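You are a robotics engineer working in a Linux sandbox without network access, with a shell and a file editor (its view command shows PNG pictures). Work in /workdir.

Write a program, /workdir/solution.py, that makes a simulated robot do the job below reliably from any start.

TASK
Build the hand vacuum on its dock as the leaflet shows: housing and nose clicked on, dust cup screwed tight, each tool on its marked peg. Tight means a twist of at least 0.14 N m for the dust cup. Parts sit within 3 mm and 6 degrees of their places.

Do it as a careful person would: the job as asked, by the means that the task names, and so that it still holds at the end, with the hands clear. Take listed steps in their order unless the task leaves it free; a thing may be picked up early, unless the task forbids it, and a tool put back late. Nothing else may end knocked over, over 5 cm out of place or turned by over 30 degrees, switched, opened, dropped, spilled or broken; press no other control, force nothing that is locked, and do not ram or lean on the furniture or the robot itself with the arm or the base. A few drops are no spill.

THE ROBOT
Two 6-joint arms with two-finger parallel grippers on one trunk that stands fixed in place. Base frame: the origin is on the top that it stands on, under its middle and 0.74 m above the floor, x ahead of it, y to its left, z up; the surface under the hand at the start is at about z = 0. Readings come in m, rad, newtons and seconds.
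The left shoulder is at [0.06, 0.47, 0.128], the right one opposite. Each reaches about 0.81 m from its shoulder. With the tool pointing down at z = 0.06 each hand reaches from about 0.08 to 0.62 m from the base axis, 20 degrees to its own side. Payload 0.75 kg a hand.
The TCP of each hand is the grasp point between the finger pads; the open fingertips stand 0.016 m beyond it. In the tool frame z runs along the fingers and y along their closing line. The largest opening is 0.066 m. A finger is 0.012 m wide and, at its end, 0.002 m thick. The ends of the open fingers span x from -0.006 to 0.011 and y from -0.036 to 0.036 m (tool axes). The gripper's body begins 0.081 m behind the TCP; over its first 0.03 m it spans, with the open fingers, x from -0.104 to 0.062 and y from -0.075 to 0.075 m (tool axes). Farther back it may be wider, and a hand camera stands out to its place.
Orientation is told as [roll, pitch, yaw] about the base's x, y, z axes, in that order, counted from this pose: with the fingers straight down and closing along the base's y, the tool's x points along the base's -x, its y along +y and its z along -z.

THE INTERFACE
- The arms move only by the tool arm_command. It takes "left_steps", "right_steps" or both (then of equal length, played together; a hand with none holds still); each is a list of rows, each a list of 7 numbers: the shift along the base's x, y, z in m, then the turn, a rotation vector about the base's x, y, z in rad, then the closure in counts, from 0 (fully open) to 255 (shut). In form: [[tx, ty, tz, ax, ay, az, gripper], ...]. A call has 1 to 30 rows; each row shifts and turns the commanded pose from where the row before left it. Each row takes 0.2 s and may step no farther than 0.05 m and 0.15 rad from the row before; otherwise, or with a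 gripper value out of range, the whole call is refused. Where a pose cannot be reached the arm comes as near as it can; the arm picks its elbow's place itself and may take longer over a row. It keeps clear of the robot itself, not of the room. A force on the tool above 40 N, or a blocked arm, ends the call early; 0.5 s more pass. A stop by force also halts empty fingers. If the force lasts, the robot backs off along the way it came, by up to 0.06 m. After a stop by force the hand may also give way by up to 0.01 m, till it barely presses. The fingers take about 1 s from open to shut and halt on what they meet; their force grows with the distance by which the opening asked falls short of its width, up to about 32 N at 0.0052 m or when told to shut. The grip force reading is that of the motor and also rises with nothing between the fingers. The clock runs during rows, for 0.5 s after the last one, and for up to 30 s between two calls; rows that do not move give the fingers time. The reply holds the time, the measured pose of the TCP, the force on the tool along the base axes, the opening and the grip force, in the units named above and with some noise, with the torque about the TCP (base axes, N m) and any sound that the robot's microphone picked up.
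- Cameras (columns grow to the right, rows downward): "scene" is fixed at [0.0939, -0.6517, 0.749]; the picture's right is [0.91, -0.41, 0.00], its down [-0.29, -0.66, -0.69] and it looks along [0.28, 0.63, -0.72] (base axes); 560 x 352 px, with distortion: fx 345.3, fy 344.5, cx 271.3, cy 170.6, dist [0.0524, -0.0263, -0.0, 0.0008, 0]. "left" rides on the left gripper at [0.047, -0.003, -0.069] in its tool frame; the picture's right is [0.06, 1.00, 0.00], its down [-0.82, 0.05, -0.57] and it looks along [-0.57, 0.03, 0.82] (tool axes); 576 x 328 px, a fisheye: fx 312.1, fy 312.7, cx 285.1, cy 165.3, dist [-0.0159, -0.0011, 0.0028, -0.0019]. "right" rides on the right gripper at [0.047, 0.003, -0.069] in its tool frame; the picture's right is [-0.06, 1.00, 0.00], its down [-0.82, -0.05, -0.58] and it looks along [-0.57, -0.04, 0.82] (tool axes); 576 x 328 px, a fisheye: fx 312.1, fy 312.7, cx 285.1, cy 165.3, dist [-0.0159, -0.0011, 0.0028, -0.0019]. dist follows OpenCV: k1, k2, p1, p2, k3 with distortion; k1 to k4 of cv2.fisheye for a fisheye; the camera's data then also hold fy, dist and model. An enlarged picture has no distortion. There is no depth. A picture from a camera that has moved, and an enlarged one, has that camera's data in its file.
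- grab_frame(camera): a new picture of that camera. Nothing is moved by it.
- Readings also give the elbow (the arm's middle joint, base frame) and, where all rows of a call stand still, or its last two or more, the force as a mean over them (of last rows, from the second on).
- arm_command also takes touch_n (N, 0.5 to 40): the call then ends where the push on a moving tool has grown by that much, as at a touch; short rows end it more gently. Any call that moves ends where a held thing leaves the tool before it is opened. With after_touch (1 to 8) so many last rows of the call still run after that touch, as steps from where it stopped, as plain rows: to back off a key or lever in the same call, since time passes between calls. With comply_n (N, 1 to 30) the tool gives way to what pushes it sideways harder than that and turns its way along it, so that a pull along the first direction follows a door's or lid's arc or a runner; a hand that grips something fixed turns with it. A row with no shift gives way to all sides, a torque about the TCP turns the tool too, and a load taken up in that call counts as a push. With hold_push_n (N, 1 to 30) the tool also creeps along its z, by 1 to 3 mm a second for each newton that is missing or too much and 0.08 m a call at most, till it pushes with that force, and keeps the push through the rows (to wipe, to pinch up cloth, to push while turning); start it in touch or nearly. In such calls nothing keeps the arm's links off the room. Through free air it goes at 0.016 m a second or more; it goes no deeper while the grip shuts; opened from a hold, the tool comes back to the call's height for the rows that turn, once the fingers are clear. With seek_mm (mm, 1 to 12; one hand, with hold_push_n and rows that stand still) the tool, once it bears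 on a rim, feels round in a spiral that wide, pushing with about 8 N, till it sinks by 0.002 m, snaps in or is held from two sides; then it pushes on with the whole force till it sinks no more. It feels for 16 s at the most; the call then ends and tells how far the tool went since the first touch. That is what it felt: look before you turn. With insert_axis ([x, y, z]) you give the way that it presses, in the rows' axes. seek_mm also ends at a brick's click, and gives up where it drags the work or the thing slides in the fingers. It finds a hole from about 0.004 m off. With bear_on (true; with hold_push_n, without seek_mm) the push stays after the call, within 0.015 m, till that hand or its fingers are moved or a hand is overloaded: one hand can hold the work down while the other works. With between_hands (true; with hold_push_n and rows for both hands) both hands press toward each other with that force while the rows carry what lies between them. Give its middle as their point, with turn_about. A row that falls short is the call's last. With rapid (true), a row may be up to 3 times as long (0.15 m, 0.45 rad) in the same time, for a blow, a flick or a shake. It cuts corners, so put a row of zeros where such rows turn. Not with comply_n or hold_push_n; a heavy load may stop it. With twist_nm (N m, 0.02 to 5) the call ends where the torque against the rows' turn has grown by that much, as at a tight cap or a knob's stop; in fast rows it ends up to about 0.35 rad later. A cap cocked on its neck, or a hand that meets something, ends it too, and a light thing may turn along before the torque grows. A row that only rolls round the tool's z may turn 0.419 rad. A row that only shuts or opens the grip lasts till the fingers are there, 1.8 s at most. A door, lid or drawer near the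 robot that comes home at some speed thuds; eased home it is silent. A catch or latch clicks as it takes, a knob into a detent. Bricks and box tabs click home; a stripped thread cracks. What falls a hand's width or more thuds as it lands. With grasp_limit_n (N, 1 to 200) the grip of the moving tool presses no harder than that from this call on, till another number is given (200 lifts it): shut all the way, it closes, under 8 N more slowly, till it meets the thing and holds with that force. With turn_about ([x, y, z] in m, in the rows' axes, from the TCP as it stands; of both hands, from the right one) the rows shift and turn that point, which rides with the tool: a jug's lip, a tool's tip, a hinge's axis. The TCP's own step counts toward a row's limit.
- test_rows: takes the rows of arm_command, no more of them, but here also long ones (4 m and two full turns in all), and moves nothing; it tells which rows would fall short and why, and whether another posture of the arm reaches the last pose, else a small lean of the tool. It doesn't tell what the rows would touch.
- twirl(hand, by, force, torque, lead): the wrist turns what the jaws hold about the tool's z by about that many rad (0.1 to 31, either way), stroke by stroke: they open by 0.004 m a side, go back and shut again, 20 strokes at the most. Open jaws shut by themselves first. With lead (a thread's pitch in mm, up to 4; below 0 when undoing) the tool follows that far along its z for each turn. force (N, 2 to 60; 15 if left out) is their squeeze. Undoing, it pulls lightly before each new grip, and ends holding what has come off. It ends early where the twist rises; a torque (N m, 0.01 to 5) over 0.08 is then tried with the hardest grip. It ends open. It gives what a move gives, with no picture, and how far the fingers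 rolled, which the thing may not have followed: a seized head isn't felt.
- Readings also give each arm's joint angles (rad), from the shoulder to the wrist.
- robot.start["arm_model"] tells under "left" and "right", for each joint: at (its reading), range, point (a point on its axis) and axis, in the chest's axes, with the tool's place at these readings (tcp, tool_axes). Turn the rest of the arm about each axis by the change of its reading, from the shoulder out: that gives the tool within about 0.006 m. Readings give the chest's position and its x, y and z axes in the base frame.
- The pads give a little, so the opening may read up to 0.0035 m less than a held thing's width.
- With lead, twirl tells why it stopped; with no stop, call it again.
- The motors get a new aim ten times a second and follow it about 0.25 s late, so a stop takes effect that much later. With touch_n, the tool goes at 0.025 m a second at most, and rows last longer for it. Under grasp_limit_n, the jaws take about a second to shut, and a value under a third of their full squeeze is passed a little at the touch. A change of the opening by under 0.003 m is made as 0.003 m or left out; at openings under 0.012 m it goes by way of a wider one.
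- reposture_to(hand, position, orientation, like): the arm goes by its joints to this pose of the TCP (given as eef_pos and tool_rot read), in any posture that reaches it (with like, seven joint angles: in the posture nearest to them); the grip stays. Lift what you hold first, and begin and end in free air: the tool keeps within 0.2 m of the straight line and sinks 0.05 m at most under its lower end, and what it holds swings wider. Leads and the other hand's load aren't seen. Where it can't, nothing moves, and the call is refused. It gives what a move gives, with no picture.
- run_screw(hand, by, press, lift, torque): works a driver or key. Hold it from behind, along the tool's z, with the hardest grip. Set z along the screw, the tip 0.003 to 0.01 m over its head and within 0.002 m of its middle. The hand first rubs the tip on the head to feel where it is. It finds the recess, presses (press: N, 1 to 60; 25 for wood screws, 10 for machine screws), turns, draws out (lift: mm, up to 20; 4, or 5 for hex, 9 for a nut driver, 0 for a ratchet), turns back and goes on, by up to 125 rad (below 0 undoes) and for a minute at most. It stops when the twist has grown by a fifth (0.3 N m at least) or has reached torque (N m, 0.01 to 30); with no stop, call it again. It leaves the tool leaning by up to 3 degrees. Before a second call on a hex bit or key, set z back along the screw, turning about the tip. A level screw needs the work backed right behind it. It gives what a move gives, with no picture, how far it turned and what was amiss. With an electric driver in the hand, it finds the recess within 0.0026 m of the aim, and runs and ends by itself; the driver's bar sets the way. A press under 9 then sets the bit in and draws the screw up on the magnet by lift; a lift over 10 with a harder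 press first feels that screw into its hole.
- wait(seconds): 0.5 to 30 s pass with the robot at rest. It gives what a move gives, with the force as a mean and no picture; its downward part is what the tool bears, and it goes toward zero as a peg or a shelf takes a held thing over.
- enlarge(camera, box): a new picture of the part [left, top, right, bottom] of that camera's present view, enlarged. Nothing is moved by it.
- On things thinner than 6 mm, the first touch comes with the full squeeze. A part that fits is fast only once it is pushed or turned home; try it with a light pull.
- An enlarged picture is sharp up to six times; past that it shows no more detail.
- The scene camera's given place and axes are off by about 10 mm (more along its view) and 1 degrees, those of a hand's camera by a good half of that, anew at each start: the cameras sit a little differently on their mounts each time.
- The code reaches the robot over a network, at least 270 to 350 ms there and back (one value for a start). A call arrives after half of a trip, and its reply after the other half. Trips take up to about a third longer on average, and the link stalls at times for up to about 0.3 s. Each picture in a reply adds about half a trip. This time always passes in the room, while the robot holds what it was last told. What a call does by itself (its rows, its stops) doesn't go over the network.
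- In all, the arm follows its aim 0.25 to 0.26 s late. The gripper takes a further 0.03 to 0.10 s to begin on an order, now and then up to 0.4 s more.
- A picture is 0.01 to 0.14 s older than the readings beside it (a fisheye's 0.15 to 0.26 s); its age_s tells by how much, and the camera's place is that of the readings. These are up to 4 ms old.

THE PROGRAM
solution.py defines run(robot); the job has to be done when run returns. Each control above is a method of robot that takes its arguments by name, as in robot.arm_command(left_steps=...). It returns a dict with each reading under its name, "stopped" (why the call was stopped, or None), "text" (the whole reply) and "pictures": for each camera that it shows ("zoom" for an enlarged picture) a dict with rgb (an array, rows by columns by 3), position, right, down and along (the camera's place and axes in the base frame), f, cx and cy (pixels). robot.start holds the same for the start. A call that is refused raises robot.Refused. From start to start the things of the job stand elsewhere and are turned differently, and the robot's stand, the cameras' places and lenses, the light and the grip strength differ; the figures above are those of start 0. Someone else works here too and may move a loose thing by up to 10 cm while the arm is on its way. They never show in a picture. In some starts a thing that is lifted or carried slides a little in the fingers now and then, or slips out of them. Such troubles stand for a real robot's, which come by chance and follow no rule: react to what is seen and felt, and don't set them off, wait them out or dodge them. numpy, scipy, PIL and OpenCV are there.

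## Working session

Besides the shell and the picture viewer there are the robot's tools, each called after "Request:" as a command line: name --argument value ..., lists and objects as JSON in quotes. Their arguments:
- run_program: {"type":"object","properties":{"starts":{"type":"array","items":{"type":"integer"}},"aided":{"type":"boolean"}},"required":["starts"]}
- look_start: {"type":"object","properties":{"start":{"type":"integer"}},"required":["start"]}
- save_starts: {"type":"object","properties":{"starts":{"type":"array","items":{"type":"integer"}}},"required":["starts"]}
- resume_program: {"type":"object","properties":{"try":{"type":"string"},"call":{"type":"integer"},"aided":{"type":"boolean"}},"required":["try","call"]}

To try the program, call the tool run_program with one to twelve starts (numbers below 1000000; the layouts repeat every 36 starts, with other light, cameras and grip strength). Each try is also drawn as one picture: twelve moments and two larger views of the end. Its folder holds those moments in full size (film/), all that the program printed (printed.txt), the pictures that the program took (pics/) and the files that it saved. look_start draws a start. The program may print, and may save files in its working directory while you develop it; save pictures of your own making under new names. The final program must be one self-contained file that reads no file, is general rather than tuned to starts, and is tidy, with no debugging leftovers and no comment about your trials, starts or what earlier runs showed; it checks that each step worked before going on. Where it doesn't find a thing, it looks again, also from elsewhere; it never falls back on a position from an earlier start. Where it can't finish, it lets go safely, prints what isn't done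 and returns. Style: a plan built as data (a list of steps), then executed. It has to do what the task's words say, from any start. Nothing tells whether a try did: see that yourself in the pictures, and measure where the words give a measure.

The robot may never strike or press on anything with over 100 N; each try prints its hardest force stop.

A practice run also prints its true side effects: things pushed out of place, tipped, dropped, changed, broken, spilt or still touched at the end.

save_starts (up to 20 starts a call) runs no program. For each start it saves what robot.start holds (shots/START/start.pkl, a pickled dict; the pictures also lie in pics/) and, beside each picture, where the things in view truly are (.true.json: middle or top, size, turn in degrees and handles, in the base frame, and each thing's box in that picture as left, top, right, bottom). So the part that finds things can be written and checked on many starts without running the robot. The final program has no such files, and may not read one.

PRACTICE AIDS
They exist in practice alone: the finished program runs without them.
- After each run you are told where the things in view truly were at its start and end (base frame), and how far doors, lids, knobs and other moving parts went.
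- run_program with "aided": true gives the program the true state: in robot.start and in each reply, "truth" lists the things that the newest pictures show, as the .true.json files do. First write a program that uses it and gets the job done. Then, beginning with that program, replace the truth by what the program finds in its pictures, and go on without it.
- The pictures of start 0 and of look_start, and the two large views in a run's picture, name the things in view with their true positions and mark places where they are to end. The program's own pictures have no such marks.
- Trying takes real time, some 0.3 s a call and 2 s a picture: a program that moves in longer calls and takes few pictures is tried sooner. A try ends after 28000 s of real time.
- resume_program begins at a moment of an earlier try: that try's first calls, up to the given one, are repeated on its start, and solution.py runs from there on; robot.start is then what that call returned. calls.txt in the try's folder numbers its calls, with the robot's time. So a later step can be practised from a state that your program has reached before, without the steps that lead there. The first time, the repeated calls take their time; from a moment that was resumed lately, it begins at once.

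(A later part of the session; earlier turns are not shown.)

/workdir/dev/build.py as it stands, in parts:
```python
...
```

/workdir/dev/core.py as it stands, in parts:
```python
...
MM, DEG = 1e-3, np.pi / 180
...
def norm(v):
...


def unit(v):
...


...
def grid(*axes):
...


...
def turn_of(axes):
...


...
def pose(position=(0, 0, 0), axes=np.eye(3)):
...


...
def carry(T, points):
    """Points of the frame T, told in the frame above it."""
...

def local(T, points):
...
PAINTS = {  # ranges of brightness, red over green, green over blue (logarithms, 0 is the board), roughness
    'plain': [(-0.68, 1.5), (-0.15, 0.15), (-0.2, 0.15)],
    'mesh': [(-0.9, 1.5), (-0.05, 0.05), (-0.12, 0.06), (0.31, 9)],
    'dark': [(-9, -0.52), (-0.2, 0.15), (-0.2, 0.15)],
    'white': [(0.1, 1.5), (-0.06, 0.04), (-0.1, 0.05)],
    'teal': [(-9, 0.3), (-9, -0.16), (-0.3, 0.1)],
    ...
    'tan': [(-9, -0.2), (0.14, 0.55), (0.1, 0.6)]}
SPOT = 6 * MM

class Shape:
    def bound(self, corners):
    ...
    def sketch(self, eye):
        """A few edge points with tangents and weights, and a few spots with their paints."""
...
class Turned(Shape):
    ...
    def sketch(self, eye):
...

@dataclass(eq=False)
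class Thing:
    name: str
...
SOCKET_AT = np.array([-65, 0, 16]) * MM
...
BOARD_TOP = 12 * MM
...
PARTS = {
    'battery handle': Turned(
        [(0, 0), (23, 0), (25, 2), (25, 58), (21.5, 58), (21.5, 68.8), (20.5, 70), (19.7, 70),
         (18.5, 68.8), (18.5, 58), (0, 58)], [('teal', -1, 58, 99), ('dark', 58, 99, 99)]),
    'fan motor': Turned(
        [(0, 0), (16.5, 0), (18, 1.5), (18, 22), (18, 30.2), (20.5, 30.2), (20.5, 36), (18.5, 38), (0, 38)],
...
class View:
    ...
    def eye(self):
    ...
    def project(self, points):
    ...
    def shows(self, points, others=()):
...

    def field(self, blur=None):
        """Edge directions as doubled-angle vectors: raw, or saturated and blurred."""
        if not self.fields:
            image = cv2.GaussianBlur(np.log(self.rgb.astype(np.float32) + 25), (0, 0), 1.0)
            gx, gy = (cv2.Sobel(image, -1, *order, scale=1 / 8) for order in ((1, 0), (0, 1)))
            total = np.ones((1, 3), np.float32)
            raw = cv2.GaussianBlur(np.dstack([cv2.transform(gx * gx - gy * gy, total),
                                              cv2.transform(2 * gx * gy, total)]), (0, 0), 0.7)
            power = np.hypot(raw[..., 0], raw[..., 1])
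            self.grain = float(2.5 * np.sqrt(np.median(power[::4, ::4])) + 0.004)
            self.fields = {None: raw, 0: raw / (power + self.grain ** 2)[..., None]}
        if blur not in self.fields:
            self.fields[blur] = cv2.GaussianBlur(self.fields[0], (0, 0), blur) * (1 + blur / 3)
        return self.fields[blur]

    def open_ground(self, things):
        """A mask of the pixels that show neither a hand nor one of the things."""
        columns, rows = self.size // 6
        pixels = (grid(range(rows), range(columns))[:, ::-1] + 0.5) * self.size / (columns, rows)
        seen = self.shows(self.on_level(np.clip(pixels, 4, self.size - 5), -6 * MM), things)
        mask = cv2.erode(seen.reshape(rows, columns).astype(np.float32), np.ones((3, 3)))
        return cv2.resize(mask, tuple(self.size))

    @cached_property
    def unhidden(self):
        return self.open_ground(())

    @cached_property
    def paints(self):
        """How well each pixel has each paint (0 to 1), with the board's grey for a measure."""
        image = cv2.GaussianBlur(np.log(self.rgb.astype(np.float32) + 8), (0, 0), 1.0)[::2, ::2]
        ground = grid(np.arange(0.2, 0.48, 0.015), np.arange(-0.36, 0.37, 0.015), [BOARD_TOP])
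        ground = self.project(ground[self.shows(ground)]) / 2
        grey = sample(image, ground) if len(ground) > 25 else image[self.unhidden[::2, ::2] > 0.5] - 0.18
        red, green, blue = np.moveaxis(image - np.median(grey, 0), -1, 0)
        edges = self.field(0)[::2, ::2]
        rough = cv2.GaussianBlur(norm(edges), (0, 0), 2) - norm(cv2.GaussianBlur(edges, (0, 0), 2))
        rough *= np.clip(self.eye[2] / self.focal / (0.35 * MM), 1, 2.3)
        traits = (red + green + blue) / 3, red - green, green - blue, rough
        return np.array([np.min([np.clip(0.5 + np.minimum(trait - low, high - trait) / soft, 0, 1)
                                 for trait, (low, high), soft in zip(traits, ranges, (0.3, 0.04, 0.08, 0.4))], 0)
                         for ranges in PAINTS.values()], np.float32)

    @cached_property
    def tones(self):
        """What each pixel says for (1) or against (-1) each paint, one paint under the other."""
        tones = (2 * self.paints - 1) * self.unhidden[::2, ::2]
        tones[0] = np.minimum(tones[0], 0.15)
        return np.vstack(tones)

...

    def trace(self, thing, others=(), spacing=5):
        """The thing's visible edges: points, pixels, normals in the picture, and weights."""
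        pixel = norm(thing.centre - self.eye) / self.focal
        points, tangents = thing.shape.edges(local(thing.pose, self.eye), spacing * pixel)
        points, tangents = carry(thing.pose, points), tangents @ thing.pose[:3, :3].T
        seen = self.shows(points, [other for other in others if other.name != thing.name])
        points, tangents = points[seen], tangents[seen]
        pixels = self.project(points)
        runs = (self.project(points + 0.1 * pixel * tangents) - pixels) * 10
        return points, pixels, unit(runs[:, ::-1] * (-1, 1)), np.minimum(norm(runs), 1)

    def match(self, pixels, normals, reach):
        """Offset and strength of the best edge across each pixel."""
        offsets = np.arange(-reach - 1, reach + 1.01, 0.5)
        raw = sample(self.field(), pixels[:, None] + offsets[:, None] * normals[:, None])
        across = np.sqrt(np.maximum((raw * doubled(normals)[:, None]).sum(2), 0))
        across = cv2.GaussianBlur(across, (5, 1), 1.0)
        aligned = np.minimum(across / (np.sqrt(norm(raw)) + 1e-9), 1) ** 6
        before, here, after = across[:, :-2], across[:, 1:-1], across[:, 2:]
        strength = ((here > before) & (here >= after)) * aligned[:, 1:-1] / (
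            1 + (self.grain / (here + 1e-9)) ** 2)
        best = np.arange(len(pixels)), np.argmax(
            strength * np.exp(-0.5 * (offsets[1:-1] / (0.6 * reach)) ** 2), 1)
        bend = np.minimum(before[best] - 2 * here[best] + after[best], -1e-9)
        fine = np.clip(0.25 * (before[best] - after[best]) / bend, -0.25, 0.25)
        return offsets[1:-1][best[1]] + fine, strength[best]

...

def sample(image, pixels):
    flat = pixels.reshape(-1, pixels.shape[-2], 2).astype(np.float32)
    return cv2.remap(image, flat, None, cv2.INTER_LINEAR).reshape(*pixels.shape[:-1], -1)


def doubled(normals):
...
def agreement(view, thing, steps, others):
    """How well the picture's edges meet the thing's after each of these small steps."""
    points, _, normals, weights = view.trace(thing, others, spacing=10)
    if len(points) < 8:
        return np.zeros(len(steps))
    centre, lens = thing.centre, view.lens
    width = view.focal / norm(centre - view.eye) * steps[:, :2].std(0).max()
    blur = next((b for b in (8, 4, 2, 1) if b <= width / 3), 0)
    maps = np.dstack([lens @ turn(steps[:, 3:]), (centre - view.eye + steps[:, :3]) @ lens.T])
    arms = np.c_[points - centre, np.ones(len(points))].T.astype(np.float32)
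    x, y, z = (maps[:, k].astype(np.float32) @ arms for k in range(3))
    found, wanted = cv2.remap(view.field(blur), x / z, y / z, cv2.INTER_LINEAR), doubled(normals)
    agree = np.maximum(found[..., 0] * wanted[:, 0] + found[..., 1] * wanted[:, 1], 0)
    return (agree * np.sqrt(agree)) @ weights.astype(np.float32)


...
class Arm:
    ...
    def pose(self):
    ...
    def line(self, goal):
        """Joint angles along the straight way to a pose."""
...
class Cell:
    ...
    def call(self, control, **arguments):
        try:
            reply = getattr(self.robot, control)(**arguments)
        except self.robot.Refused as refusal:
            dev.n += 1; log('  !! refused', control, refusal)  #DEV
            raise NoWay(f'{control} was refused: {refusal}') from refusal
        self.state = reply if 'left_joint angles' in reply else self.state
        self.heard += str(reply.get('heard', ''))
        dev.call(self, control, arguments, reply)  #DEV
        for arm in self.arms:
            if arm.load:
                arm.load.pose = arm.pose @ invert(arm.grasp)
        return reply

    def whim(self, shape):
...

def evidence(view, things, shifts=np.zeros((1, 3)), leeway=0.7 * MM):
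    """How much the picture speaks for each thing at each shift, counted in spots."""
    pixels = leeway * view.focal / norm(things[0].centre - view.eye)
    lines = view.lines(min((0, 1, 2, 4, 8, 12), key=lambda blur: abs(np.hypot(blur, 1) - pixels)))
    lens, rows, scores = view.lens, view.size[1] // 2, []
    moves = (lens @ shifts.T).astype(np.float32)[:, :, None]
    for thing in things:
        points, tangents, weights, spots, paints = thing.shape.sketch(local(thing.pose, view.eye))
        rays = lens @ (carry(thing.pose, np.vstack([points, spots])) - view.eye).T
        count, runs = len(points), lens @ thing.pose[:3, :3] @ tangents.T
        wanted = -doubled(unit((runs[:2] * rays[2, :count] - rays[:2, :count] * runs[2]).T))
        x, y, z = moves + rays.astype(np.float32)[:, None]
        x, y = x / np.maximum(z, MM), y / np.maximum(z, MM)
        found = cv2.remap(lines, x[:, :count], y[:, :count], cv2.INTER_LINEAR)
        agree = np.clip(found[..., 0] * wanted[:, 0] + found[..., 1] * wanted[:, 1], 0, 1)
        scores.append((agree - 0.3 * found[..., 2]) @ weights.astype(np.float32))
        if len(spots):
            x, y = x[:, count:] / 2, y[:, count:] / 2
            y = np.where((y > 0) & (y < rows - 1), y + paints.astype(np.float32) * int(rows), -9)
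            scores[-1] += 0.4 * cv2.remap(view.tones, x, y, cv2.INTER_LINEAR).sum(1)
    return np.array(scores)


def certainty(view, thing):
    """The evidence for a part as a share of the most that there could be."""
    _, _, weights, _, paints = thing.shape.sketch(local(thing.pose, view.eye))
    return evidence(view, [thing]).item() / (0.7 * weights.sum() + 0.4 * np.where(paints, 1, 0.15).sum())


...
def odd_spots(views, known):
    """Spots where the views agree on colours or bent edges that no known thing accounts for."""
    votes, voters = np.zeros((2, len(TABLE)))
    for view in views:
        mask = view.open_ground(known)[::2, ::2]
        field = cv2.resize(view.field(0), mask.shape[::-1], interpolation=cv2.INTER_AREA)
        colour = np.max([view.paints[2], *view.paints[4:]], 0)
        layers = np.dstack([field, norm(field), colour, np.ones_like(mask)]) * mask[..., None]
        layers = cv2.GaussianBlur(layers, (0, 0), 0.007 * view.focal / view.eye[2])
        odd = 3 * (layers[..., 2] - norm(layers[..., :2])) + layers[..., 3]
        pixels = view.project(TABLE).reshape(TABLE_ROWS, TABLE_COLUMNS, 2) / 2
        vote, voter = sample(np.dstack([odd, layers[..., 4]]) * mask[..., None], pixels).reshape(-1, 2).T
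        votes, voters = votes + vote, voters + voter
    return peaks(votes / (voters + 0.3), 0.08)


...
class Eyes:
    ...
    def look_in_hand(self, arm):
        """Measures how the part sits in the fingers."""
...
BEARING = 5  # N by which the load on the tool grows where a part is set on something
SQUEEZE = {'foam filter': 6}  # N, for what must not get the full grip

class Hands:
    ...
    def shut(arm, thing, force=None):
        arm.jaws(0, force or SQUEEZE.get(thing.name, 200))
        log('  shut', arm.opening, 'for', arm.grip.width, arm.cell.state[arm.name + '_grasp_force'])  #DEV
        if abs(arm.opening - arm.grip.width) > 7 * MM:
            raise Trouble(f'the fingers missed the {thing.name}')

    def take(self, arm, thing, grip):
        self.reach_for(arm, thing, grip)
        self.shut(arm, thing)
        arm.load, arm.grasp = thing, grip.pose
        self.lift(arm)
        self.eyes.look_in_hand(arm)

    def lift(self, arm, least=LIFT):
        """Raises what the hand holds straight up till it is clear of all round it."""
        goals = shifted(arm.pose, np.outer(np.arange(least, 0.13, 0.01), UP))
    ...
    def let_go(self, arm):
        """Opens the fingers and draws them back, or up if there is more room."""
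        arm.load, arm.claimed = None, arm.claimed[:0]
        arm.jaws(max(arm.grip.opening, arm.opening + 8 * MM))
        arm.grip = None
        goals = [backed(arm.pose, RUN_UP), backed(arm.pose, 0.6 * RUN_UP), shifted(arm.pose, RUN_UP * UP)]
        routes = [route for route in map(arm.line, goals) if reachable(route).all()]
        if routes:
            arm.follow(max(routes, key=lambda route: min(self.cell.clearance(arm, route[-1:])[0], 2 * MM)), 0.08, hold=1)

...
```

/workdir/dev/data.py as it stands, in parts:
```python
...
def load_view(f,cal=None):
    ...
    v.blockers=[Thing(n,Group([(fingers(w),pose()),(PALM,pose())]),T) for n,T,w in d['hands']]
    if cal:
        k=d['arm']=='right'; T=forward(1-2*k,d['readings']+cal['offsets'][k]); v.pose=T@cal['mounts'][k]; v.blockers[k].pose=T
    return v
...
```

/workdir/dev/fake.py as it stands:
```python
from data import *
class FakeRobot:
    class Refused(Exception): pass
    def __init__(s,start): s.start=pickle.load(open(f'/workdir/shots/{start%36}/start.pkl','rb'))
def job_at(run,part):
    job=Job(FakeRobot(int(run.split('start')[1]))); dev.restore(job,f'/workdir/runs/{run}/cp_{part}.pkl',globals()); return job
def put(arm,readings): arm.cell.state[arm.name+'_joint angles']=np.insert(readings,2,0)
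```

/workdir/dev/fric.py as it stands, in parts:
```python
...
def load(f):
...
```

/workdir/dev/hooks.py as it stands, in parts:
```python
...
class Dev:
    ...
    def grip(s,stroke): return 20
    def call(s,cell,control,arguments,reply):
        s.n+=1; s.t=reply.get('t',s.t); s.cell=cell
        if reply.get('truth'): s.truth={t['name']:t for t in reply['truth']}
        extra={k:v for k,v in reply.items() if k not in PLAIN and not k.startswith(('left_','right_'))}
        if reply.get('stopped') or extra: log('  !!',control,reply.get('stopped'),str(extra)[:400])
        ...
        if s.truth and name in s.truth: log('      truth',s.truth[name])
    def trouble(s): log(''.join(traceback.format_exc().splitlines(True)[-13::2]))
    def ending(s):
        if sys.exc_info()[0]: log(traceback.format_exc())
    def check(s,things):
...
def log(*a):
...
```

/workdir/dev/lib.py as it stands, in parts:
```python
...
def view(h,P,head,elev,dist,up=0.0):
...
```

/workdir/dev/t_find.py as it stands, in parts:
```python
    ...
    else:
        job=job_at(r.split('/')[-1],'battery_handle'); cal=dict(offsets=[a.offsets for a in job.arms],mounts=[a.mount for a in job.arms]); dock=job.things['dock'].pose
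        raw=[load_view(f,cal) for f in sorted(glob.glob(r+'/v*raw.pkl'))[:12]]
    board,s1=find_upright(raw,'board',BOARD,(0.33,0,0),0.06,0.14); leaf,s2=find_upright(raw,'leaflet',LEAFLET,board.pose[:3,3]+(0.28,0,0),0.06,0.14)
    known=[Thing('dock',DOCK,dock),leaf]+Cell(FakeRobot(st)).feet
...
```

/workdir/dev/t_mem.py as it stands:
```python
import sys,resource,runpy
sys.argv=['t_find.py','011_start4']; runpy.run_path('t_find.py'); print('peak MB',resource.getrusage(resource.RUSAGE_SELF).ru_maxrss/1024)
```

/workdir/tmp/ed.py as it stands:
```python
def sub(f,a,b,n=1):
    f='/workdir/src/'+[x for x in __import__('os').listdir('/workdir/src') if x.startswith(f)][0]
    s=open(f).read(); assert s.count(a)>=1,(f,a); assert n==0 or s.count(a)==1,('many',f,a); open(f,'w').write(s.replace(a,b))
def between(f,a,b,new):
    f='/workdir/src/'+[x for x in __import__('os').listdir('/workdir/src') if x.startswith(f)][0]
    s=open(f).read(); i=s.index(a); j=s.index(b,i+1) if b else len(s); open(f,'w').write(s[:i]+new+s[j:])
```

View /workdir/tmp/a.png

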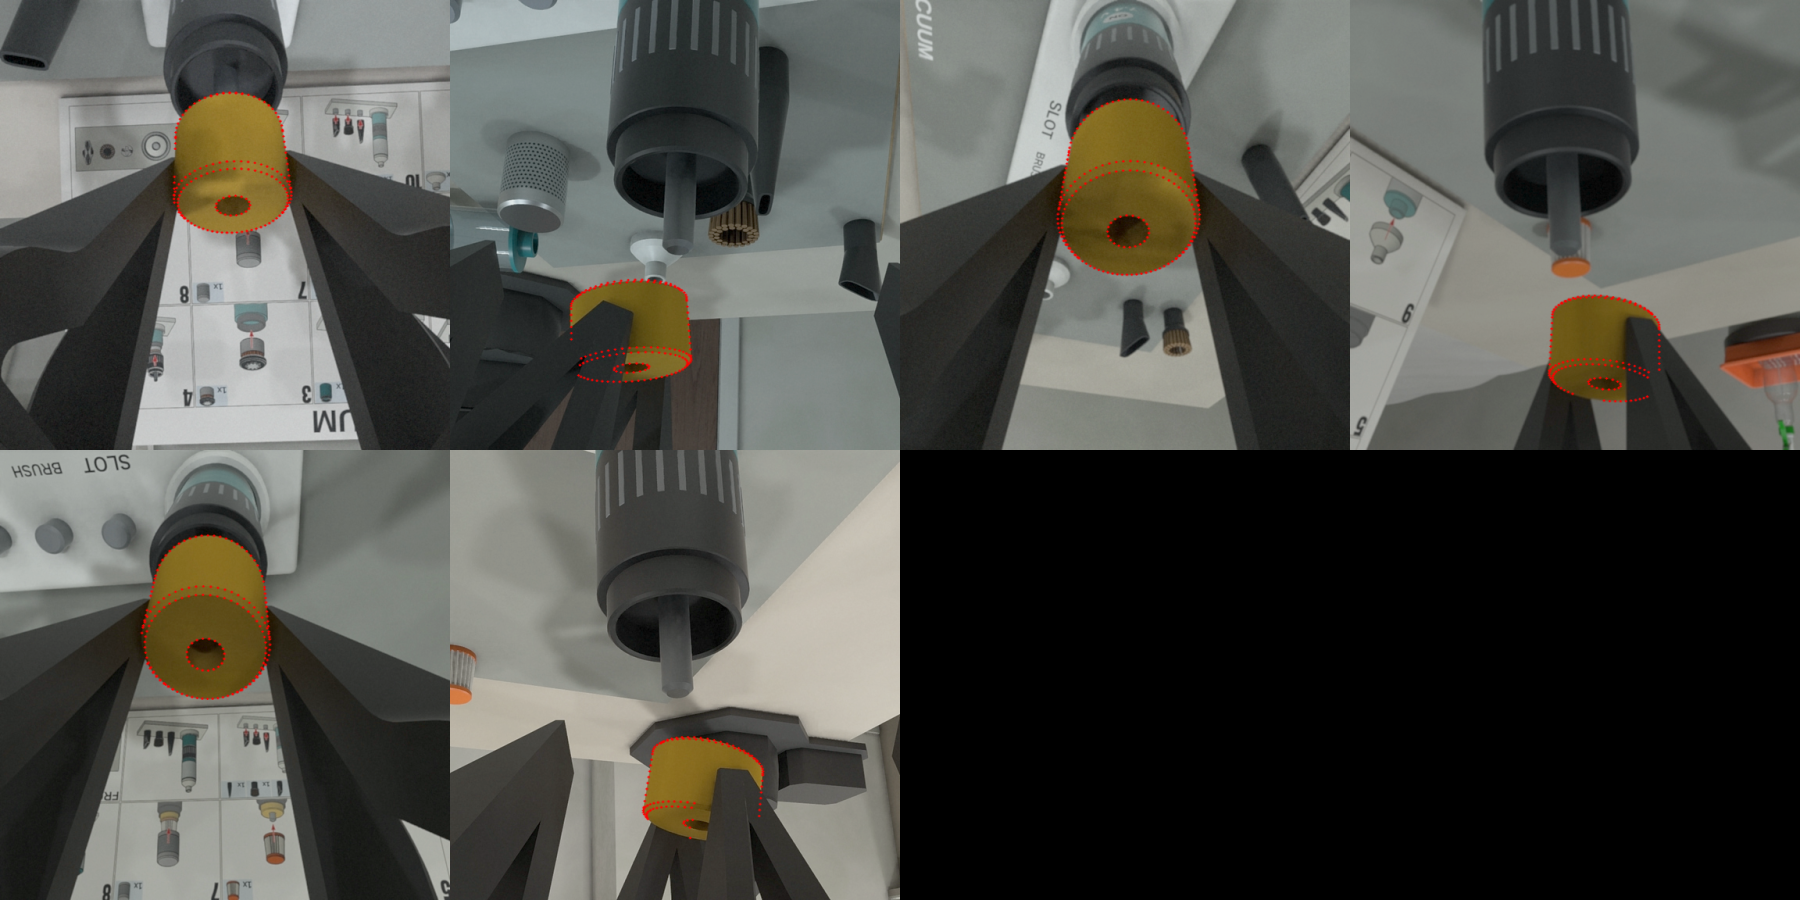

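```bash
cd /workdir/tmp && python3 - <<'EOF'
from ed import *
between('c','    def field(self','    def open_ground','''    def gradients(self):
        """Edge directions as doubled-angle vectors, as long as the edges are strong."""
        image = cv2.GaussianBlur(np.log(self.rgb.astype(np.float32) + 25), (0, 0), 1.0)
        gx, gy = (cv2.Sobel(image, -1, *order, scale=1 / 8) for order in ((1, 0), (0, 1)))
        total = np.ones((1, 3), np.float32)
        return cv2.GaussianBlur(np.dstack([cv2.transform(gx * gx - gy * gy, total),
                                           cv2.transform(2 * gx * gy, total)]), (0, 0), 0.7)

    @cached_property
    def raw(self):
        return self.gradients()

    @cached_property
    def grain(self):
        return float(2.5 * np.sqrt(np.median(norm(self.raw[::4, ::4]))) + 0.004)

    def field(self, blur):
        """The edge directions, all of about one length, and blurred."""
        raw = self.raw
        field = raw / (np.hypot(raw[..., 0], raw[..., 1]) + self.grain ** 2)[..., None]
        return cv2.GaussianBlur(field, (0, 0), blur) * (1 + blur / 3) if blur else field

    def lines(self, blur, masked=False):
        """The field, packed. If masked, without the hands and with their mask for a third layer."""
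        if (blur, masked) not in self.fields:
            field = self.field(blur)
            if masked:
                field = np.dstack([field, np.ones_like(self.unhidden)]) * self.unhidden[..., None]
            self.fields[blur, masked] = packed(field)
        return self.fields[blur, masked]

''')
sub('c','''    def gradients(self):
        """Edge''','''    @cached_property
    def raw(self):
        """Edge''')
sub('c','''    @cached_property
    def raw(self):
        return self.gradients()

''','')
between('c','    @cached_property\n    def paints','    def trace','''    @cached_property
    def tones(self):
        """What each pixel says for (1) or against (-1) each paint, at half size and packed."""
        image = cv2.GaussianBlur(np.log(self.rgb.astype(np.float32) + 8), (0, 0), 1.0)[::2, ::2]
        board = grid(np.arange(0.2, 0.48, 0.015), np.arange(-0.36, 0.37, 0.015), [BOARD_TOP])
        board, mask = self.project(board[self.shows(board)]) / 2, self.unhidden[::2, ::2]
        grey = sample(image, board) if len(board) > 25 else image[mask > 0.5] - 0.18
        red, green, blue = np.moveaxis(image - np.median(grey, 0), -1, 0)
        edges = self.field(0)[::2, ::2]
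        rough = cv2.GaussianBlur(norm(edges), (0, 0), 2) - norm(cv2.GaussianBlur(edges, (0, 0), 2))
        rough *= np.clip(self.eye[2] / self.focal / (0.35 * MM), 1, 2.3)
        traits = (red + green + blue) / 3, red - green, green - blue, rough
        tones = np.array([np.min([np.clip(np.minimum(trait - low, high - trait) / soft, -1, 1)
                                  for trait, (low, high), soft in zip(traits, ranges, SOFTNESS)], 0)
                          for ranges in PAINTS.values()]) * mask
        tones[0] = np.minimum(tones[0], 0.15)
        return packed(tones)

''')
sub('b',"SPOT = 6 * MM","SOFTNESS = 0.15, 0.02, 0.04, 0.2  # of these ranges' ends\nSPOT = 6 * MM")
sub('c','raw = sample(self.field(), pixels','raw = sample(self.raw, pixels')
sub('c','''def sample(image, pixels):''','''def packed(image):
    return np.clip(60 * image + 128.5, 0, 255).astype(np.uint8)


def unpacked(image, x=None, y=None):
    """The values of a packed image, or those at some pixels. They are 0 outside it."""
    if x is not None:
        image = cv2.remap(image, x, y, cv2.INTER_LINEAR, borderValue=(128, 128, 128))
    return (image - np.float32(128)) / 60


def sample(image, pixels):''')
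sub('c',"cv2.remap(view.field(blur), x / z, y / z, cv2.INTER_LINEAR), doubled","unpacked(view.lines(blur), x / z, y / z), doubled")
between('g','def evidence(','def certainty','''def evidence(view, things, shifts=np.zeros((1, 3)), leeway=0.7 * MM):
    """How much the picture speaks for each thing at each shift, counted in spots."""
    if len(shifts) > 2000:
        return np.hstack([evidence(view, things, half, leeway) for half in np.array_split(shifts, 2)])
    pixels = leeway * view.focal / norm(things[0].centre - view.eye)
    blur = min((0, 1, 2, 4, 8, 12), key=lambda blur: abs(np.hypot(blur, 1) - pixels))
    lines, lens, scores = view.lines(blur, masked=True), view.lens, []
    moves = (lens @ shifts.T).astype(np.float32)[:, :, None]
    for thing in things:
        points, tangents, weights, spots, paints = thing.shape.sketch(local(thing.pose, view.eye))
        rays = lens @ (carry(thing.pose, np.vstack([points, spots])) - view.eye).T
        count, runs = len(points), lens @ thing.pose[:3, :3] @ tangents.T
        wanted = -doubled(unit((runs[:2] * rays[2, :count] - rays[:2, :count] * runs[2]).T))
        x, y, z = moves + rays.astype(np.float32)[:, None]
        x, y = x / np.maximum(z, MM), y / np.maximum(z, MM)
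        found = unpacked(lines, x[:, :count], y[:, :count])
        agree = np.clip(found[..., 0] * wanted[:, 0] + found[..., 1] * wanted[:, 1], 0, 1)
        scores.append((agree - 0.3 * found[..., 2]) @ weights.astype(np.float32))
        if len(spots):
            x, y, (_, rows, columns) = x[:, count:] / 2, y[:, count:] / 2, view.tones.shape
            y = np.where((y > 0) & (y < rows - 1), y + paints.astype(np.float32) * rows, -9)
            scores[-1] += 0.4 * unpacked(view.tones.reshape(-1, columns), x, y).sum(1)
    return np.array(scores)


''')
sub('g',"colour = np.max([view.paints[2], *view.paints[4:]], 0)","colour = (1 + unpacked(view.tones[[2, 4, 5, 6, 7]].max(0))) / 2")
sub('g',"odd = 3 * (layers[..., 2] - norm(layers[..., :2])) + layers[..., 3]","odd = 3 * (layers[..., 2] - norm(layers[..., :2])) + layers[..., 3]")
# squashed foam
sub('b','''@dataclass(eq=False)
class Thing:''','''class Squashed(Shape):
    """A soft shape, pinched to a share of its width along a line."""

    def __init__(self, shape, line, share):
        bulge = share ** -0.17
        self.map = bulge * np.eye(3) + (share - bulge) * np.outer(line, line)
        self.shape, self.back, self.round = shape, np.linalg.inv(self.map), shape.round
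        self.bound(shape.corners @ self.map)

    def distance(self, points):
        return self.shape.distance(points @ self.back)

    def hides(self, points, eye):
        return self.shape.hides(points @ self.back, eye @ self.back)

    def edges(self, eye, step):
        points, tangents = self.shape.edges(eye @ self.back, step)
        return points @ self.map, unit(tangents @ self.map)


@dataclass(eq=False)
class Thing:''')
sub('j',"SQUEEZE = {'foam filter': 6}  # N, for what must not get the full grip","SOFT = {'foam filter': 2}  # N of grip for what gives between the fingers")
sub('j',"SQUEEZE.get","SOFT.get")
sub('j','''        self.lift(arm)
        self.eyes.look_in_hand(arm)
''','''        self.lift(arm)
        if thing.name in SOFT:
            thing.shape = Squashed(thing.shape, grip.pose[:3, 1], np.clip((arm.opening + MM) / grip.width, 0.7, 1))
        self.eyes.look_in_hand(arm)
''')
sub('j','''        arm.load, arm.claimed = None, arm.claimed[:0]
''','''        if arm.load:
            arm.load.shape = PARTS[arm.load.name]
        arm.load, arm.claimed = None, arm.claimed[:0]
''')
EOF
cd ..; sed -i 's/job.arms/job.cell.arms/g' dev/t_find.py dev/t_close.py; python3 - <<'EOF'
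s=open('/workdir/dev/hooks.py').read()
s=s.replace("not k.startswith(('left_','right_'))}","not k.startswith(('left_','right_')) and 'joints allow' not in k and 'it has an f' not in k}")
s=s.replace("def trouble(s): log(''.join(traceback.format_exc().splitlines(True)[-13::2]))","""def trouble(s):
        log('   at',[(f.name,f.lineno) for f in traceback.extract_tb(sys.exc_info()[2])]); s.troubles+=1
        if s.troubles>s.most: raise SystemError('too many troubles')""").replace("cps=0","cps=0; troubles=0; most=99")
s=s.replace("        if sys.exc_info()[0]: log(traceback.format_exc())","        import resource; log('peak MB',resource.getrusage(resource.RUSAGE_SELF).ru_maxrss//1024)\n        if sys.exc_info()[0]: log(traceback.format_exc())")
open('/workdir/dev/hooks.py','w').write(s)
EOF
python3 dev/build.py core; cd dev; python3 -m cProfile -s tottime t_mem.py | grep -v "spot" | head -40 | cut -c1-170
```

```text
board [0.332 0.018 0.   ] -0.27180968487875995 126.066536
         1144279 function calls (1123952 primitive calls) in 3.500 seconds

   Ordered by: internal time

   ncalls  tottime  percall  cumtime  percall filename:lineno(function)
       48    0.205    0.004    0.205    0.004 {GaussianBlur}
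    18663    0.132    0.000    0.132    0.000 {method 'reduce' of 'numpy.ufunc' objects}
       60    0.132    0.002    0.214    0.004 core.py:348(hides)
       24    0.127    0.005    0.521    0.022 core.py:576(field)
    89/86    0.118    0.001    0.126    0.001 {built-in method _imp.create_dynamic}
       12    0.113    0.009    0.113    0.009 {imdecode}
      488    0.108    0.000    0.108    0.000 {built-in method marshal.loads}
       12    0.105    0.009    0.227    0.019 core.py:563(raw)
       36    0.089    0.002    0.090    0.003 _shape_base_impl.py:676(dstack)
      168    0.085    0.001    0.634    0.004 core.py:369(edges)
      168    0.081    0.000    0.081    0.000 {remap}
       45    0.080    0.002    0.080    0.002 {built-in method builtins.compile}
     4032    0.076    0.000    0.256    0.000 numeric.py:1556(cross)
    28264    0.074    0.000    0.116    0.000 numeric.py:1420(normalize_axis_tuple)
       24    0.068    0.003    1.117    0.047 core.py:582(lines)
8064/4032    0.063    0.000    0.094    0.000 numeric.py:1219(roll)
       24    0.062    0.003    1.955    0.081 core.py:1231(evidence)
     1441    0.053    0.000    0.053    0.000 {built-in method numpy.array}
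       24    0.049    0.002    0.097    0.004 core.py:665(packed)
    12116    0.045    0.000    0.165    0.000 numeric.py:1482(moveaxis)
    14118    0.039    0.000    0.092    0.000 core.py:50(norm)
    89/57    0.038    0.000    0.484    0.008 {built-in method _imp.exec_dynamic}
     8679    0.035    0.000    0.035    0.000 {method 'astype' of 'numpy.ndarray' objects}
     9098    0.033    0.000    0.082    0.000 core.py:54(unit)
      488    0.033    0.000    0.142    0.000 <frozen importlib._bootstrap_external>:779(_compile_bytecode)
       34    0.032    0.001    0.082    0.002 core.py:62(grid)
       24    0.032    0.001    0.032    0.001 {Sobel}
      204    0.030    0.000    0.030    0.000 _methods.py:98(_clip)
       14    0.027    0.002    0.027    0.002 {built-in method _pickle.load}
      981    0.025    0.000    0.045    0.000 <frozen importlib._bootstrap>:304(acquire)
     2701    0.025    0.000    0.025    0.000 {built-in method posix.stat}
      979    0.025    0.000    0.025    0.000 {built-in method _io.open_code}
142388/141069    0.024    0.000    0.025    0.000 {built-in method builtins.len}
  728/689    0.022    0.000    0.065    0.000 {built-in method builtins.__build_class__}
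```

```bash
cd /workdir/dev; sed -i 's/board,s1=find_upright/board=find_upright/; s/leaf,s2=find_upright/leaf=find_upright/' t_find.py; python3 -m cProfile -s tottime t_mem.py | grep -v "spot" | head -24 | cut -c1-170
```

```text
board [0.332 0.018 0.   ] -0.27180968487875995 126.066536
leaflet [0.61  0.026 0.   ] 0.43044187821388263 136.7272
4 batt 0.64, fan  0.71, moto 0.60, foam 0.89, plea 0.65, mesh 0.44, dust 0.65, nose 0.55, slot 0.79, dust 0.71, wide 0.76 | 69 s
peak MB 281.7734375
         6816752 function calls (6793604 primitive calls) in 73.702 seconds

   Ordered by: internal time

   ncalls  tottime  percall  cumtime  percall filename:lineno(function)
3902/3766   23.323    0.006   66.456    0.018 core.py:1231(evidence)
    72348   15.695    0.000   15.695    0.000 {remap}
    72336    4.643    0.000   20.301    0.000 core.py:669(unpacked)
   215890    2.398    0.000    2.398    0.000 {method 'reduce' of 'numpy.ufunc' objects}
    36716    1.353    0.000   12.655    0.000 core.py:279(sketch)
    42431    1.025    0.000    1.025    0.000 _methods.py:98(_clip)
     1505    1.018    0.001    5.373    0.004 core.py:290(outline)
     3706    1.003    0.000    2.492    0.001 core.py:274(fills)
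    55994    0.964    0.000    1.306    0.000 core.py:95(carry)
    53020    0.898    0.000    1.070    0.000 core.py:74(about)
     1878    0.889    0.000    1.267    0.001 core.py:348(hides)
     7279    0.836    0.000    1.291    0.000 core.py:254(radial)
    63793    0.788    0.000    0.897    0.000 shape_base.py:380(stack)
    28530    0.756    0.000    1.008    0.000 _index_tricks_impl.py:344(__getitem__)
   186102    0.698    0.000    0.698    0.000 {method 'astype' of 'numpy.ndarray' objects}
```

```bash
cd /workdir; grep -v "follow\|kept\|joints allow.*\]}$\|it has an f" runs/015_start1/log.txt | sed -n '/put the battery/,/put the fan/p' | cut -c1-220 | head -60; grep -h "reset" runs/015_start*/log.txt | cut -c1-160 | awk '{print $7}' | sort | uniq -c; grep -h "reset.*False" runs/015_start*/log.txt | cut -c14-160 | head -20
```

```text
  54   102  151 ===== put the battery handle on the dock
  54   102  151 checkpoint put_battery_handle call 54
  58   111  152 look battery handle [('batt', 70, 0.82, 0), ('batt', 70, 0.82, 0), ('batt', 69, 0.81, 1), ('batt', 51, 0.66, 180), ('batt', 49, 0.65, 178), ('batt', 28, 0.35, 90)]
  58   111  153   fit [[0.48 0.48]] [ 0.2174 -0.0007  0.047 ] 0.5
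  58   111  153 plan 0.02 right tilt 30 direct
  61   121  153 reach battery handle right score 0.5 share 0.76 [ 0.3 -0.2 -0.8  0.   0.  -0. ]
  63   126  154      settle [-0.6  0.6 -0.5  0.2  0.  -0.1]
  64   129  154   shut 0.0486 for 0.05 30.5
  65   132  154   !! arm_command stopped in row 7 (right hand): the held thing left the tool; the commanded pose is now the measured one {"right joints allow a turn about the tool's z of": [4.189, -1.745], 'stopped in ro
  65   132  154 ##### TROUBLE the right arm was stopped: stopped in row 7 (right hand): the held thing left the tool; the commanded pose is now the measured one
  65   132  154     ~~~~~~~~~^^^^^
    arm.slide(goals[reachable(q)][np.argmax(np.minimum(room, 10 * MM))], 0.06)
  File "solution.py", line 872, in slide
    ~~~~~~~~~~~^^^^^^^^^^^^^^^^^^^^^^^^^^^^^^^
    self.send(aims, hold, **options)
  File "solution.py", line 835, in send
<run_path>.Stopped: the right arm was stopped: stopped in row 7 (right hand): the held thing left the tool; the commanded pose is now the measured one

  69   142  154   !! reset right False [ 1.2074 -0.0224  1.5309 -0.0776  1.4768  0.462 ] [ 0.0093  0.0036 -0.0415 -0.0239  0.0241 -0.0007]
  74   151  155 dock again [[0.53 0.53]] [-0.2 -0.4 -0.7 -0.1  0.1  0.1]
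  74   151  155 ===== put the battery handle on the dock
  74   151  155 checkpoint put_battery_handle_1 call 74
  79   166  156 look battery handle [('batt', 68, 0.79, 0), ('batt', 68, 0.79, 0), ('batt', 66, 0.77, 1), ('batt', 48, 0.63, 178), ('batt', 46, 0.61, 178), ('batt', 27, 0.34, 90)]
  79   166  156   fit [[0.46 0.47]] [0.218  0.0035 0.0464] 0.6
  79   166  157 plan 0.04 left tilt 30 direct
  82   172  157 reach battery handle left score 0.45 share 0.73 [ 1.4 -0.4  0.1 -0.2 -0.2 -0. ]
  84   178  157      settle [ 1.1 -1.  -0.2 -0.4 -0.3  0.4]
  85   180  157   shut 0.049 for 0.05 30.5
  87   182  158   in hand 0.49 moved [-0.6 -0.4  0.6  0.1 -0.2 -0.1] width 0.049
  87   182  158   over 0.02
  92   194  159   in hand 0.5 moved [ 0.2 -0.1 -0.1  0.1  0.1 -0.1] width 0.049
  92   194  160   compare [[0.5, 0.6], [0.53, 0.59]] base moved [0.6 0.6 1.3] lean 0.1
  92   194  160    error [-2.4  1.2 21.1] lean 0.7 yaw 89.8
  92   194  160      settle [ 2.4 -1.2  5.9 -0.5 -0.5  0.2]
  93   198  160      settle [ 2.  -1.7  6.3 -0.8 -0.3  0.8]
  94   201  160      settle [ 0.5 -1.9  1.9 -0.8 -0.4 -0.4]
  96   201  160   in hand 0.48 moved [ 0. -0.  0.  0.  0. -0.] width 0.049
  96   201  161   compare [[0.48, 0.63], [0.5, 0.58]] base moved [-0.4  0.3 -0.2] lean 0.2
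  96   201  161    error [-0.3  1.6 25.3] lean 0.9 yaw -89.5
  96   201  161      settle [ 0.3 -1.6  1.7 -0.8 -0.4 -0.5]
  97   205  161      settle [-0.1 -0.   0.7 -0.5 -0.3 -0.4]
  99   205  161   in hand 0.48 moved [ 0. -0. -0. -0.  0.  0.] width 0.049
  99   205  162   compare [[0.48, 0.63], [0.48, 0.59]] base moved [ 1.7  0.6 -0. ] lean 0.2
  99   205  162    error [-1.3 -0.5 26.1] lean 0.6 yaw -89.8
  99   205  162      settle [ 1.3  0.5  0.9 -0.5 -0.3 -0.2]
 100   210  162      settle [ 0.8  1.5 -0.  -0.6 -0.   0.6]
 101   212  162      settle [ 1.  -1.1  1.8 -0.9 -0.2 -0.2]
 103   212  162   in hand 0.49 moved [ 0.  0. -0.  0.  0. -0.] width 0.049
 103   212  163   compare [[0.49, 0.61], [0.52, 0.58]] base moved [-1.8 -1.2  0. ] lean 0.1
 103   212  163    error [ 0.6  2.3 25.2] lean 0.9 yaw -89.6
 103   212  163      settle [-0.6 -2.3  1.8 -0.8 -0.2 -0.4]
 104   217  163      settle [ 0.1 -2.4  2.6 -0.9 -0.2 -0. ]
 105   219  163      settle [-1.1 -1.   1.8 -0.8  0.2  0.6]
 107   222  163     sink 15.8 off [-0.1  0.1 14.5  0.1  0.1 -0.5] [-0.41 -0.15 -0.42  0.02 -0.01 -0.02]
 108   224  163     sink 6.4 off [ 0.4  0.1  6.8  0.1  0.2 -0.7] [ 0.51 -0.09 -0.47  0.04  0.   -0.01]
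 109   226  163     sink -3.0 off [ 0.1 -0.3  0.4 -0.   0.1 -1.4] [-1.79  2.6   5.35  0.31  0.16  0.07]
 110   227  163   short 0.4 
 114   231  164   compare [[0.49, 0.57], [0.52, 0.61]] base moved [ 0.7  0.7 -0.9] lean 0.3
 114   231  165    error [-0.2 -0.6  0.1] lean 0.2 yaw 88.1
 114   231  165 ===== put the fan motor on the battery handle
     46 False
54   !! reset right False [ 1.2074 -0.0224  1.5309 -0.0776  1.4768  0.462 ] [ 0.0093  0.0036 -0.0415 -0.0239  0.0241 -0.0007]
70   !! reset right False [ 0.2188 -0.5721  1.8615  0.0162  1.6528 -0.0782] [ 0.0028 -0.0137  0.0079 -0.0017 -0.005   0.0016]
87   !! reset left False [ 0.2188 -0.5721  1.8615  0.0162  1.6528 -0.0782] [-0.0189  0.0005 -0.0392  0.0264  0.0288 -0.0134]
05   !! reset left False [ 0.2188 -0.5721  1.8615  0.0162  1.6528 -0.0782] [ 0.0121 -0.0115 -0.0212  0.0004 -0.0012  0.0136]
05   !! reset right False [ 0.7583  0.5993  0.724   0.1774  1.8519 -1.7408] [ 0.0053  0.0119 -0.0166 -0.0029  0.005   0.0062]
05   !! reset right False [ 0.7583  0.5993  0.724   0.1774  1.8519 -1.7408] [ 0.0043  0.0139 -0.0096 -0.0029  0.004   0.0042]
37   !! reset left False [ 0.2188 -0.5721  1.8615  0.0162  1.6528 -0.0782] [ 0.0121 -0.0135  0.0058 -0.0016 -0.0012  0.0076]
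50   !! reset left False [ 0.2188 -0.5721  1.8615  0.0162  1.6528 -0.0782] [ 0.0191 -0.0075  0.0048 -0.0066 -0.0012  0.0026]
64   !! reset left False [ 0.3689  0.5604  1.2433  0.4042  1.4545 -1.8876] [-0.0011  0.018  -0.016  -0.0006  0.0091 -0.0011]
 1   !! reset left False [ 0.7683 -0.7559  1.941  -0.0012  2.0221 -0.0176] [-0.0023 -0.0141  0.003  -0.0008  0.0029 -0.0134]
 7   !! reset right False [ 1.0126  0.1475  1.0628  0.0012  1.8768 -0.0205] [-0.0036  0.0095 -0.0158 -0.0012  0.0102 -0.0025]
 7   !! reset right False [ 0.5744 -0.6587  2.4693  0.4277  0.6803 -1.4723] [ 0.0016 -0.0153 -0.0123 -0.0127  0.0147  0.0113]
 1   !! reset left False [ 0.2188 -0.5721  1.8615  0.0162  1.6528 -0.0782] [ 0.0062 -0.0129  0.0005 -0.0002  0.0032  0.0032]
 2   !! reset left False [ 0.7621 -0.7457  2.0288 -0.0016  1.924  -0.0238] [-0.0051 -0.0133  0.0032 -0.0014 -0.001  -0.0062]
 7   !! reset right False [ 0.0614 -0.5532  1.8275 -0.0009  1.9328 -0.0128] [ 0.0086 -0.0138  0.0155 -0.0011 -0.0078  0.0038]
 7   !! reset right False [ 1.0276  0.1363  1.0721  0.0003  1.8787 -0.0058] [-0.0026 -0.0093  0.0189  0.0017 -0.0097  0.0028]
 7   !! reset right False [ 0.3222 -0.8632  2.5706  0.5276  0.8667 -1.6657] [ 0.0108 -0.0128 -0.0016 -0.0106 -0.0027  0.0167]
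70   !! reset left False [ 0.8737 -0.3394  2.2834 -0.3144  1.1424  1.4457] [-0.0019 -0.013   0.0074  0.0006 -0.0014 -0.0118]
76   !! reset left False [ 0.604   0.5893  1.089   0.2946  1.4276 -1.4686] [ 0.0008 -0.0097  0.0258  0.0016 -0.0166 -0.0045]
81   !! reset right False [ 1.4818  0.5232  0.8389 -0.2843  1.8866  1.903 ] [ 0.0018 -0.0113  0.0223 -0.0022 -0.0144  0.0031]
```

```bash
cd /workdir; ls runs/015_start1/*_{own,side}_battery*.jpg; python3 dev/mont.py 4 480 $(ls runs/015_start1/*_{own,side}_battery*.jpg | sort | sed -n 3,8p)
```

```text
runs/015_start1/v034_own_battery_handle.jpg
runs/015_start1/v035_side_battery_handle.jpg
runs/015_start1/v037_own_battery_handle.jpg
runs/015_start1/v038_side_battery_handle.jpg
runs/015_start1/v040_own_battery_handle.jpg
runs/015_start1/v041_side_battery_handle.jpg
runs/015_start1/v043_own_battery_handle.jpg
runs/015_start1/v044_side_battery_handle.jpg
runs/015_start1/v045_own_battery_handle.jpg
runs/015_start1/v046_side_battery_handle.jpg
```

View /workdir/tmp/a.png

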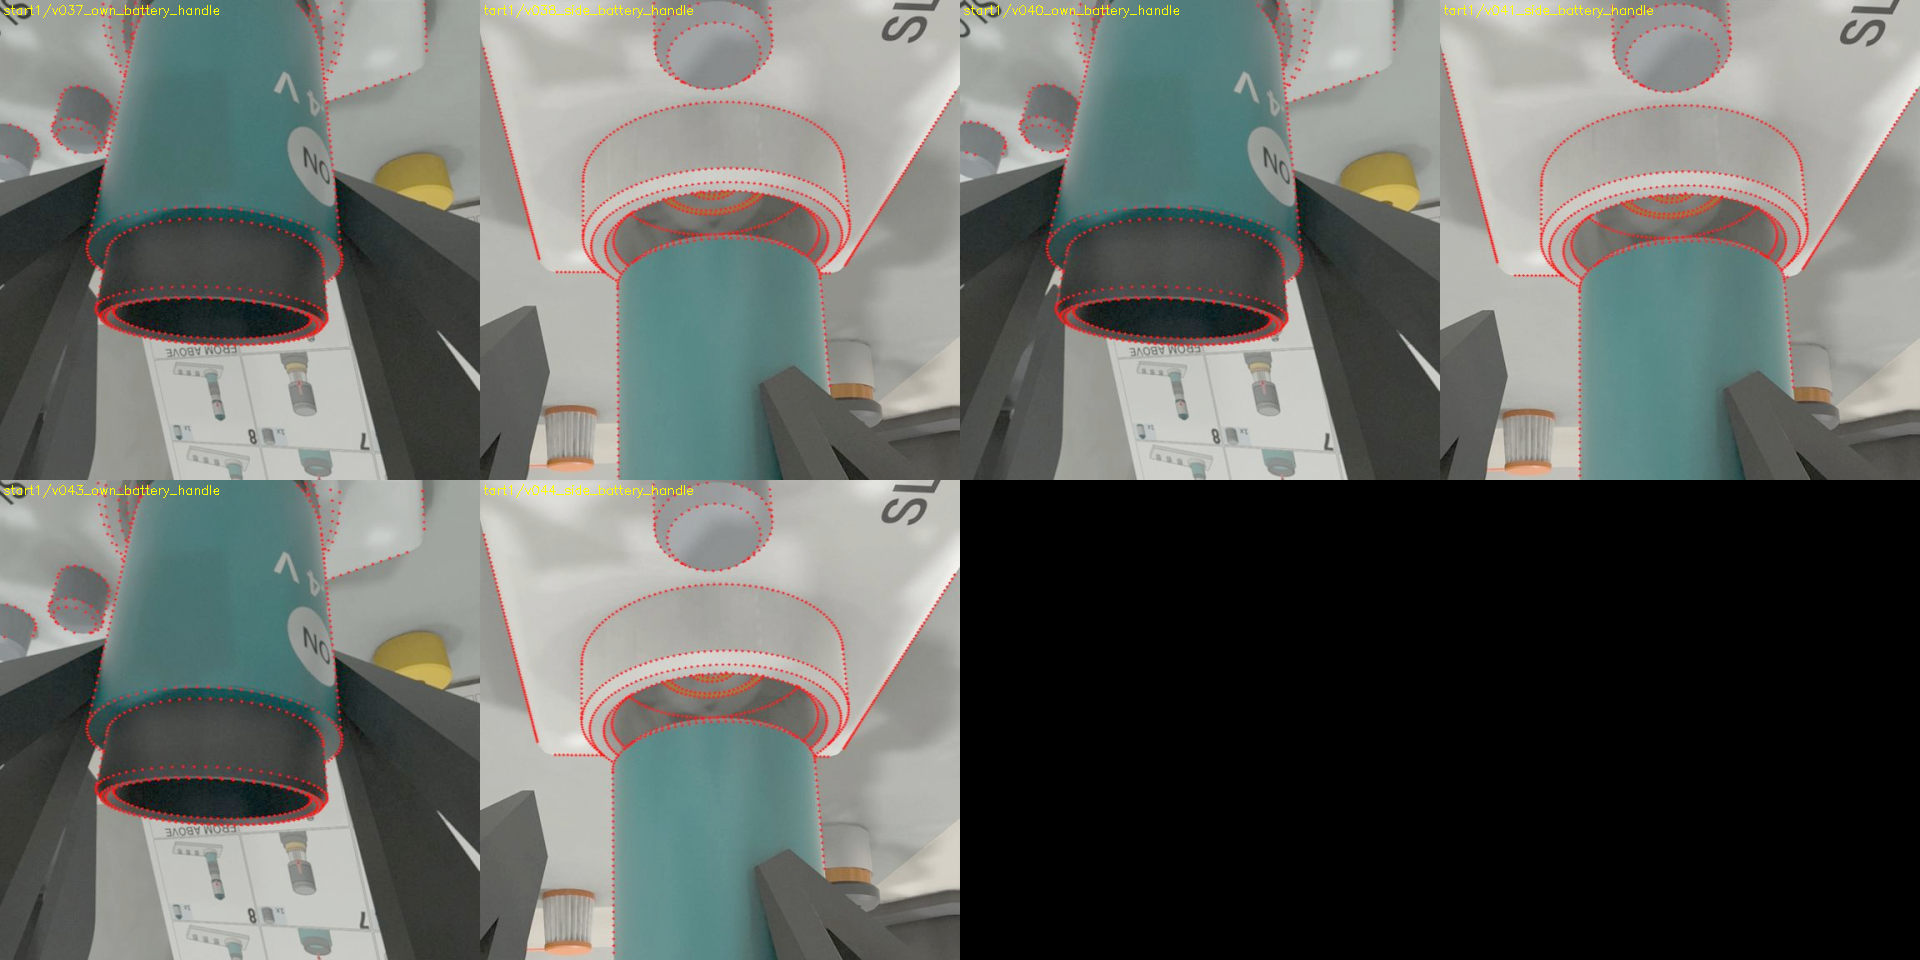

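```bash
cd /workdir/dev; python3 - <<'EOF'
from data import *
for f in sorted(glob.glob('/workdir/runs/015_start1/v*_own_battery*.pkl')):
    d=pickle.load(open(f,'rb')); s=pickle.load(open(f.replace('own','side').replace(f[-27:-23],'v%03d'%(int(f[-26:-23])+1)),'rb'))
    D=d['things']['dock']; print(d['call'],d['readings'],'dock socket',carry(D,SOCKET_AT)*1e3,'rot',turn_of(D[:3,:3])/DEG,'side',s['readings'],s['pose'][:3,3]*1e3)
EOF
sed -n 92,108p ../runs/015_start1/calls.txt | cut -c1-200
```

```text
92 [ 1.145  0.309  1.691 -0.407  0.78   0.883] dock socket [314.2488  33.8936  28.6939] rot [  0.0054   0.0847 -90.2376] side [ 0.801  0.248  1.803  0.829  0.754 -1.374] [ 335.7209 -132.8756  130.5292]
96 [ 1.145  0.309  1.676 -0.41   0.803  0.887] dock socket [313.9753  34.1526  28.512 ] rot [ -0.1099   0.1921 -90.3078] side [ 0.801  0.251  1.798  0.827  0.759 -1.374] [ 335.9791 -132.0476  130.7247]
99 [ 1.145  0.309  1.674 -0.41   0.799  0.887] dock socket [315.4957  34.6736  28.6246] rot [  0.189   -0.0276 -90.1291] side [ 0.801  0.251  1.796  0.827  0.759 -1.374] [ 337.5823 -131.3235  130.9754]
103 [ 1.145  0.309  1.677 -0.415  0.801  0.888] dock socket [313.9339  33.4869  28.6743] rot [ -0.0844   0.0931 -90.3225] side [ 0.801  0.251  1.796  0.827  0.759 -1.375] [ 336.0757 -132.0554  131.1618]
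114 [ 1.169  0.218  1.747 -0.4    0.799  0.862] dock socket [314.5464  34.1028  28.0295] rot [  0.093    0.2914 -90.2045] side [ 0.803  0.253  1.794  0.827  0.759 -1.375] [ 337.119  -131.2866  129.5742]
92 195.1 s enlarge
93 198.5 s arm_command
94 200.6 s arm_command
95 201.1 s enlarge
96 201.8 s enlarge
97 204.9 s arm_command
98 205.9 s enlarge
99 206.7 s enlarge
100 209.9 s arm_command
101 211.9 s arm_command
102 212.4 s enlarge
103 213.2 s enlarge
104 216.6 s arm_command
105 218.7 s arm_command
106 219.3 s enlarge
107 221.6 s arm_command
108 223.7 s arm_command
```

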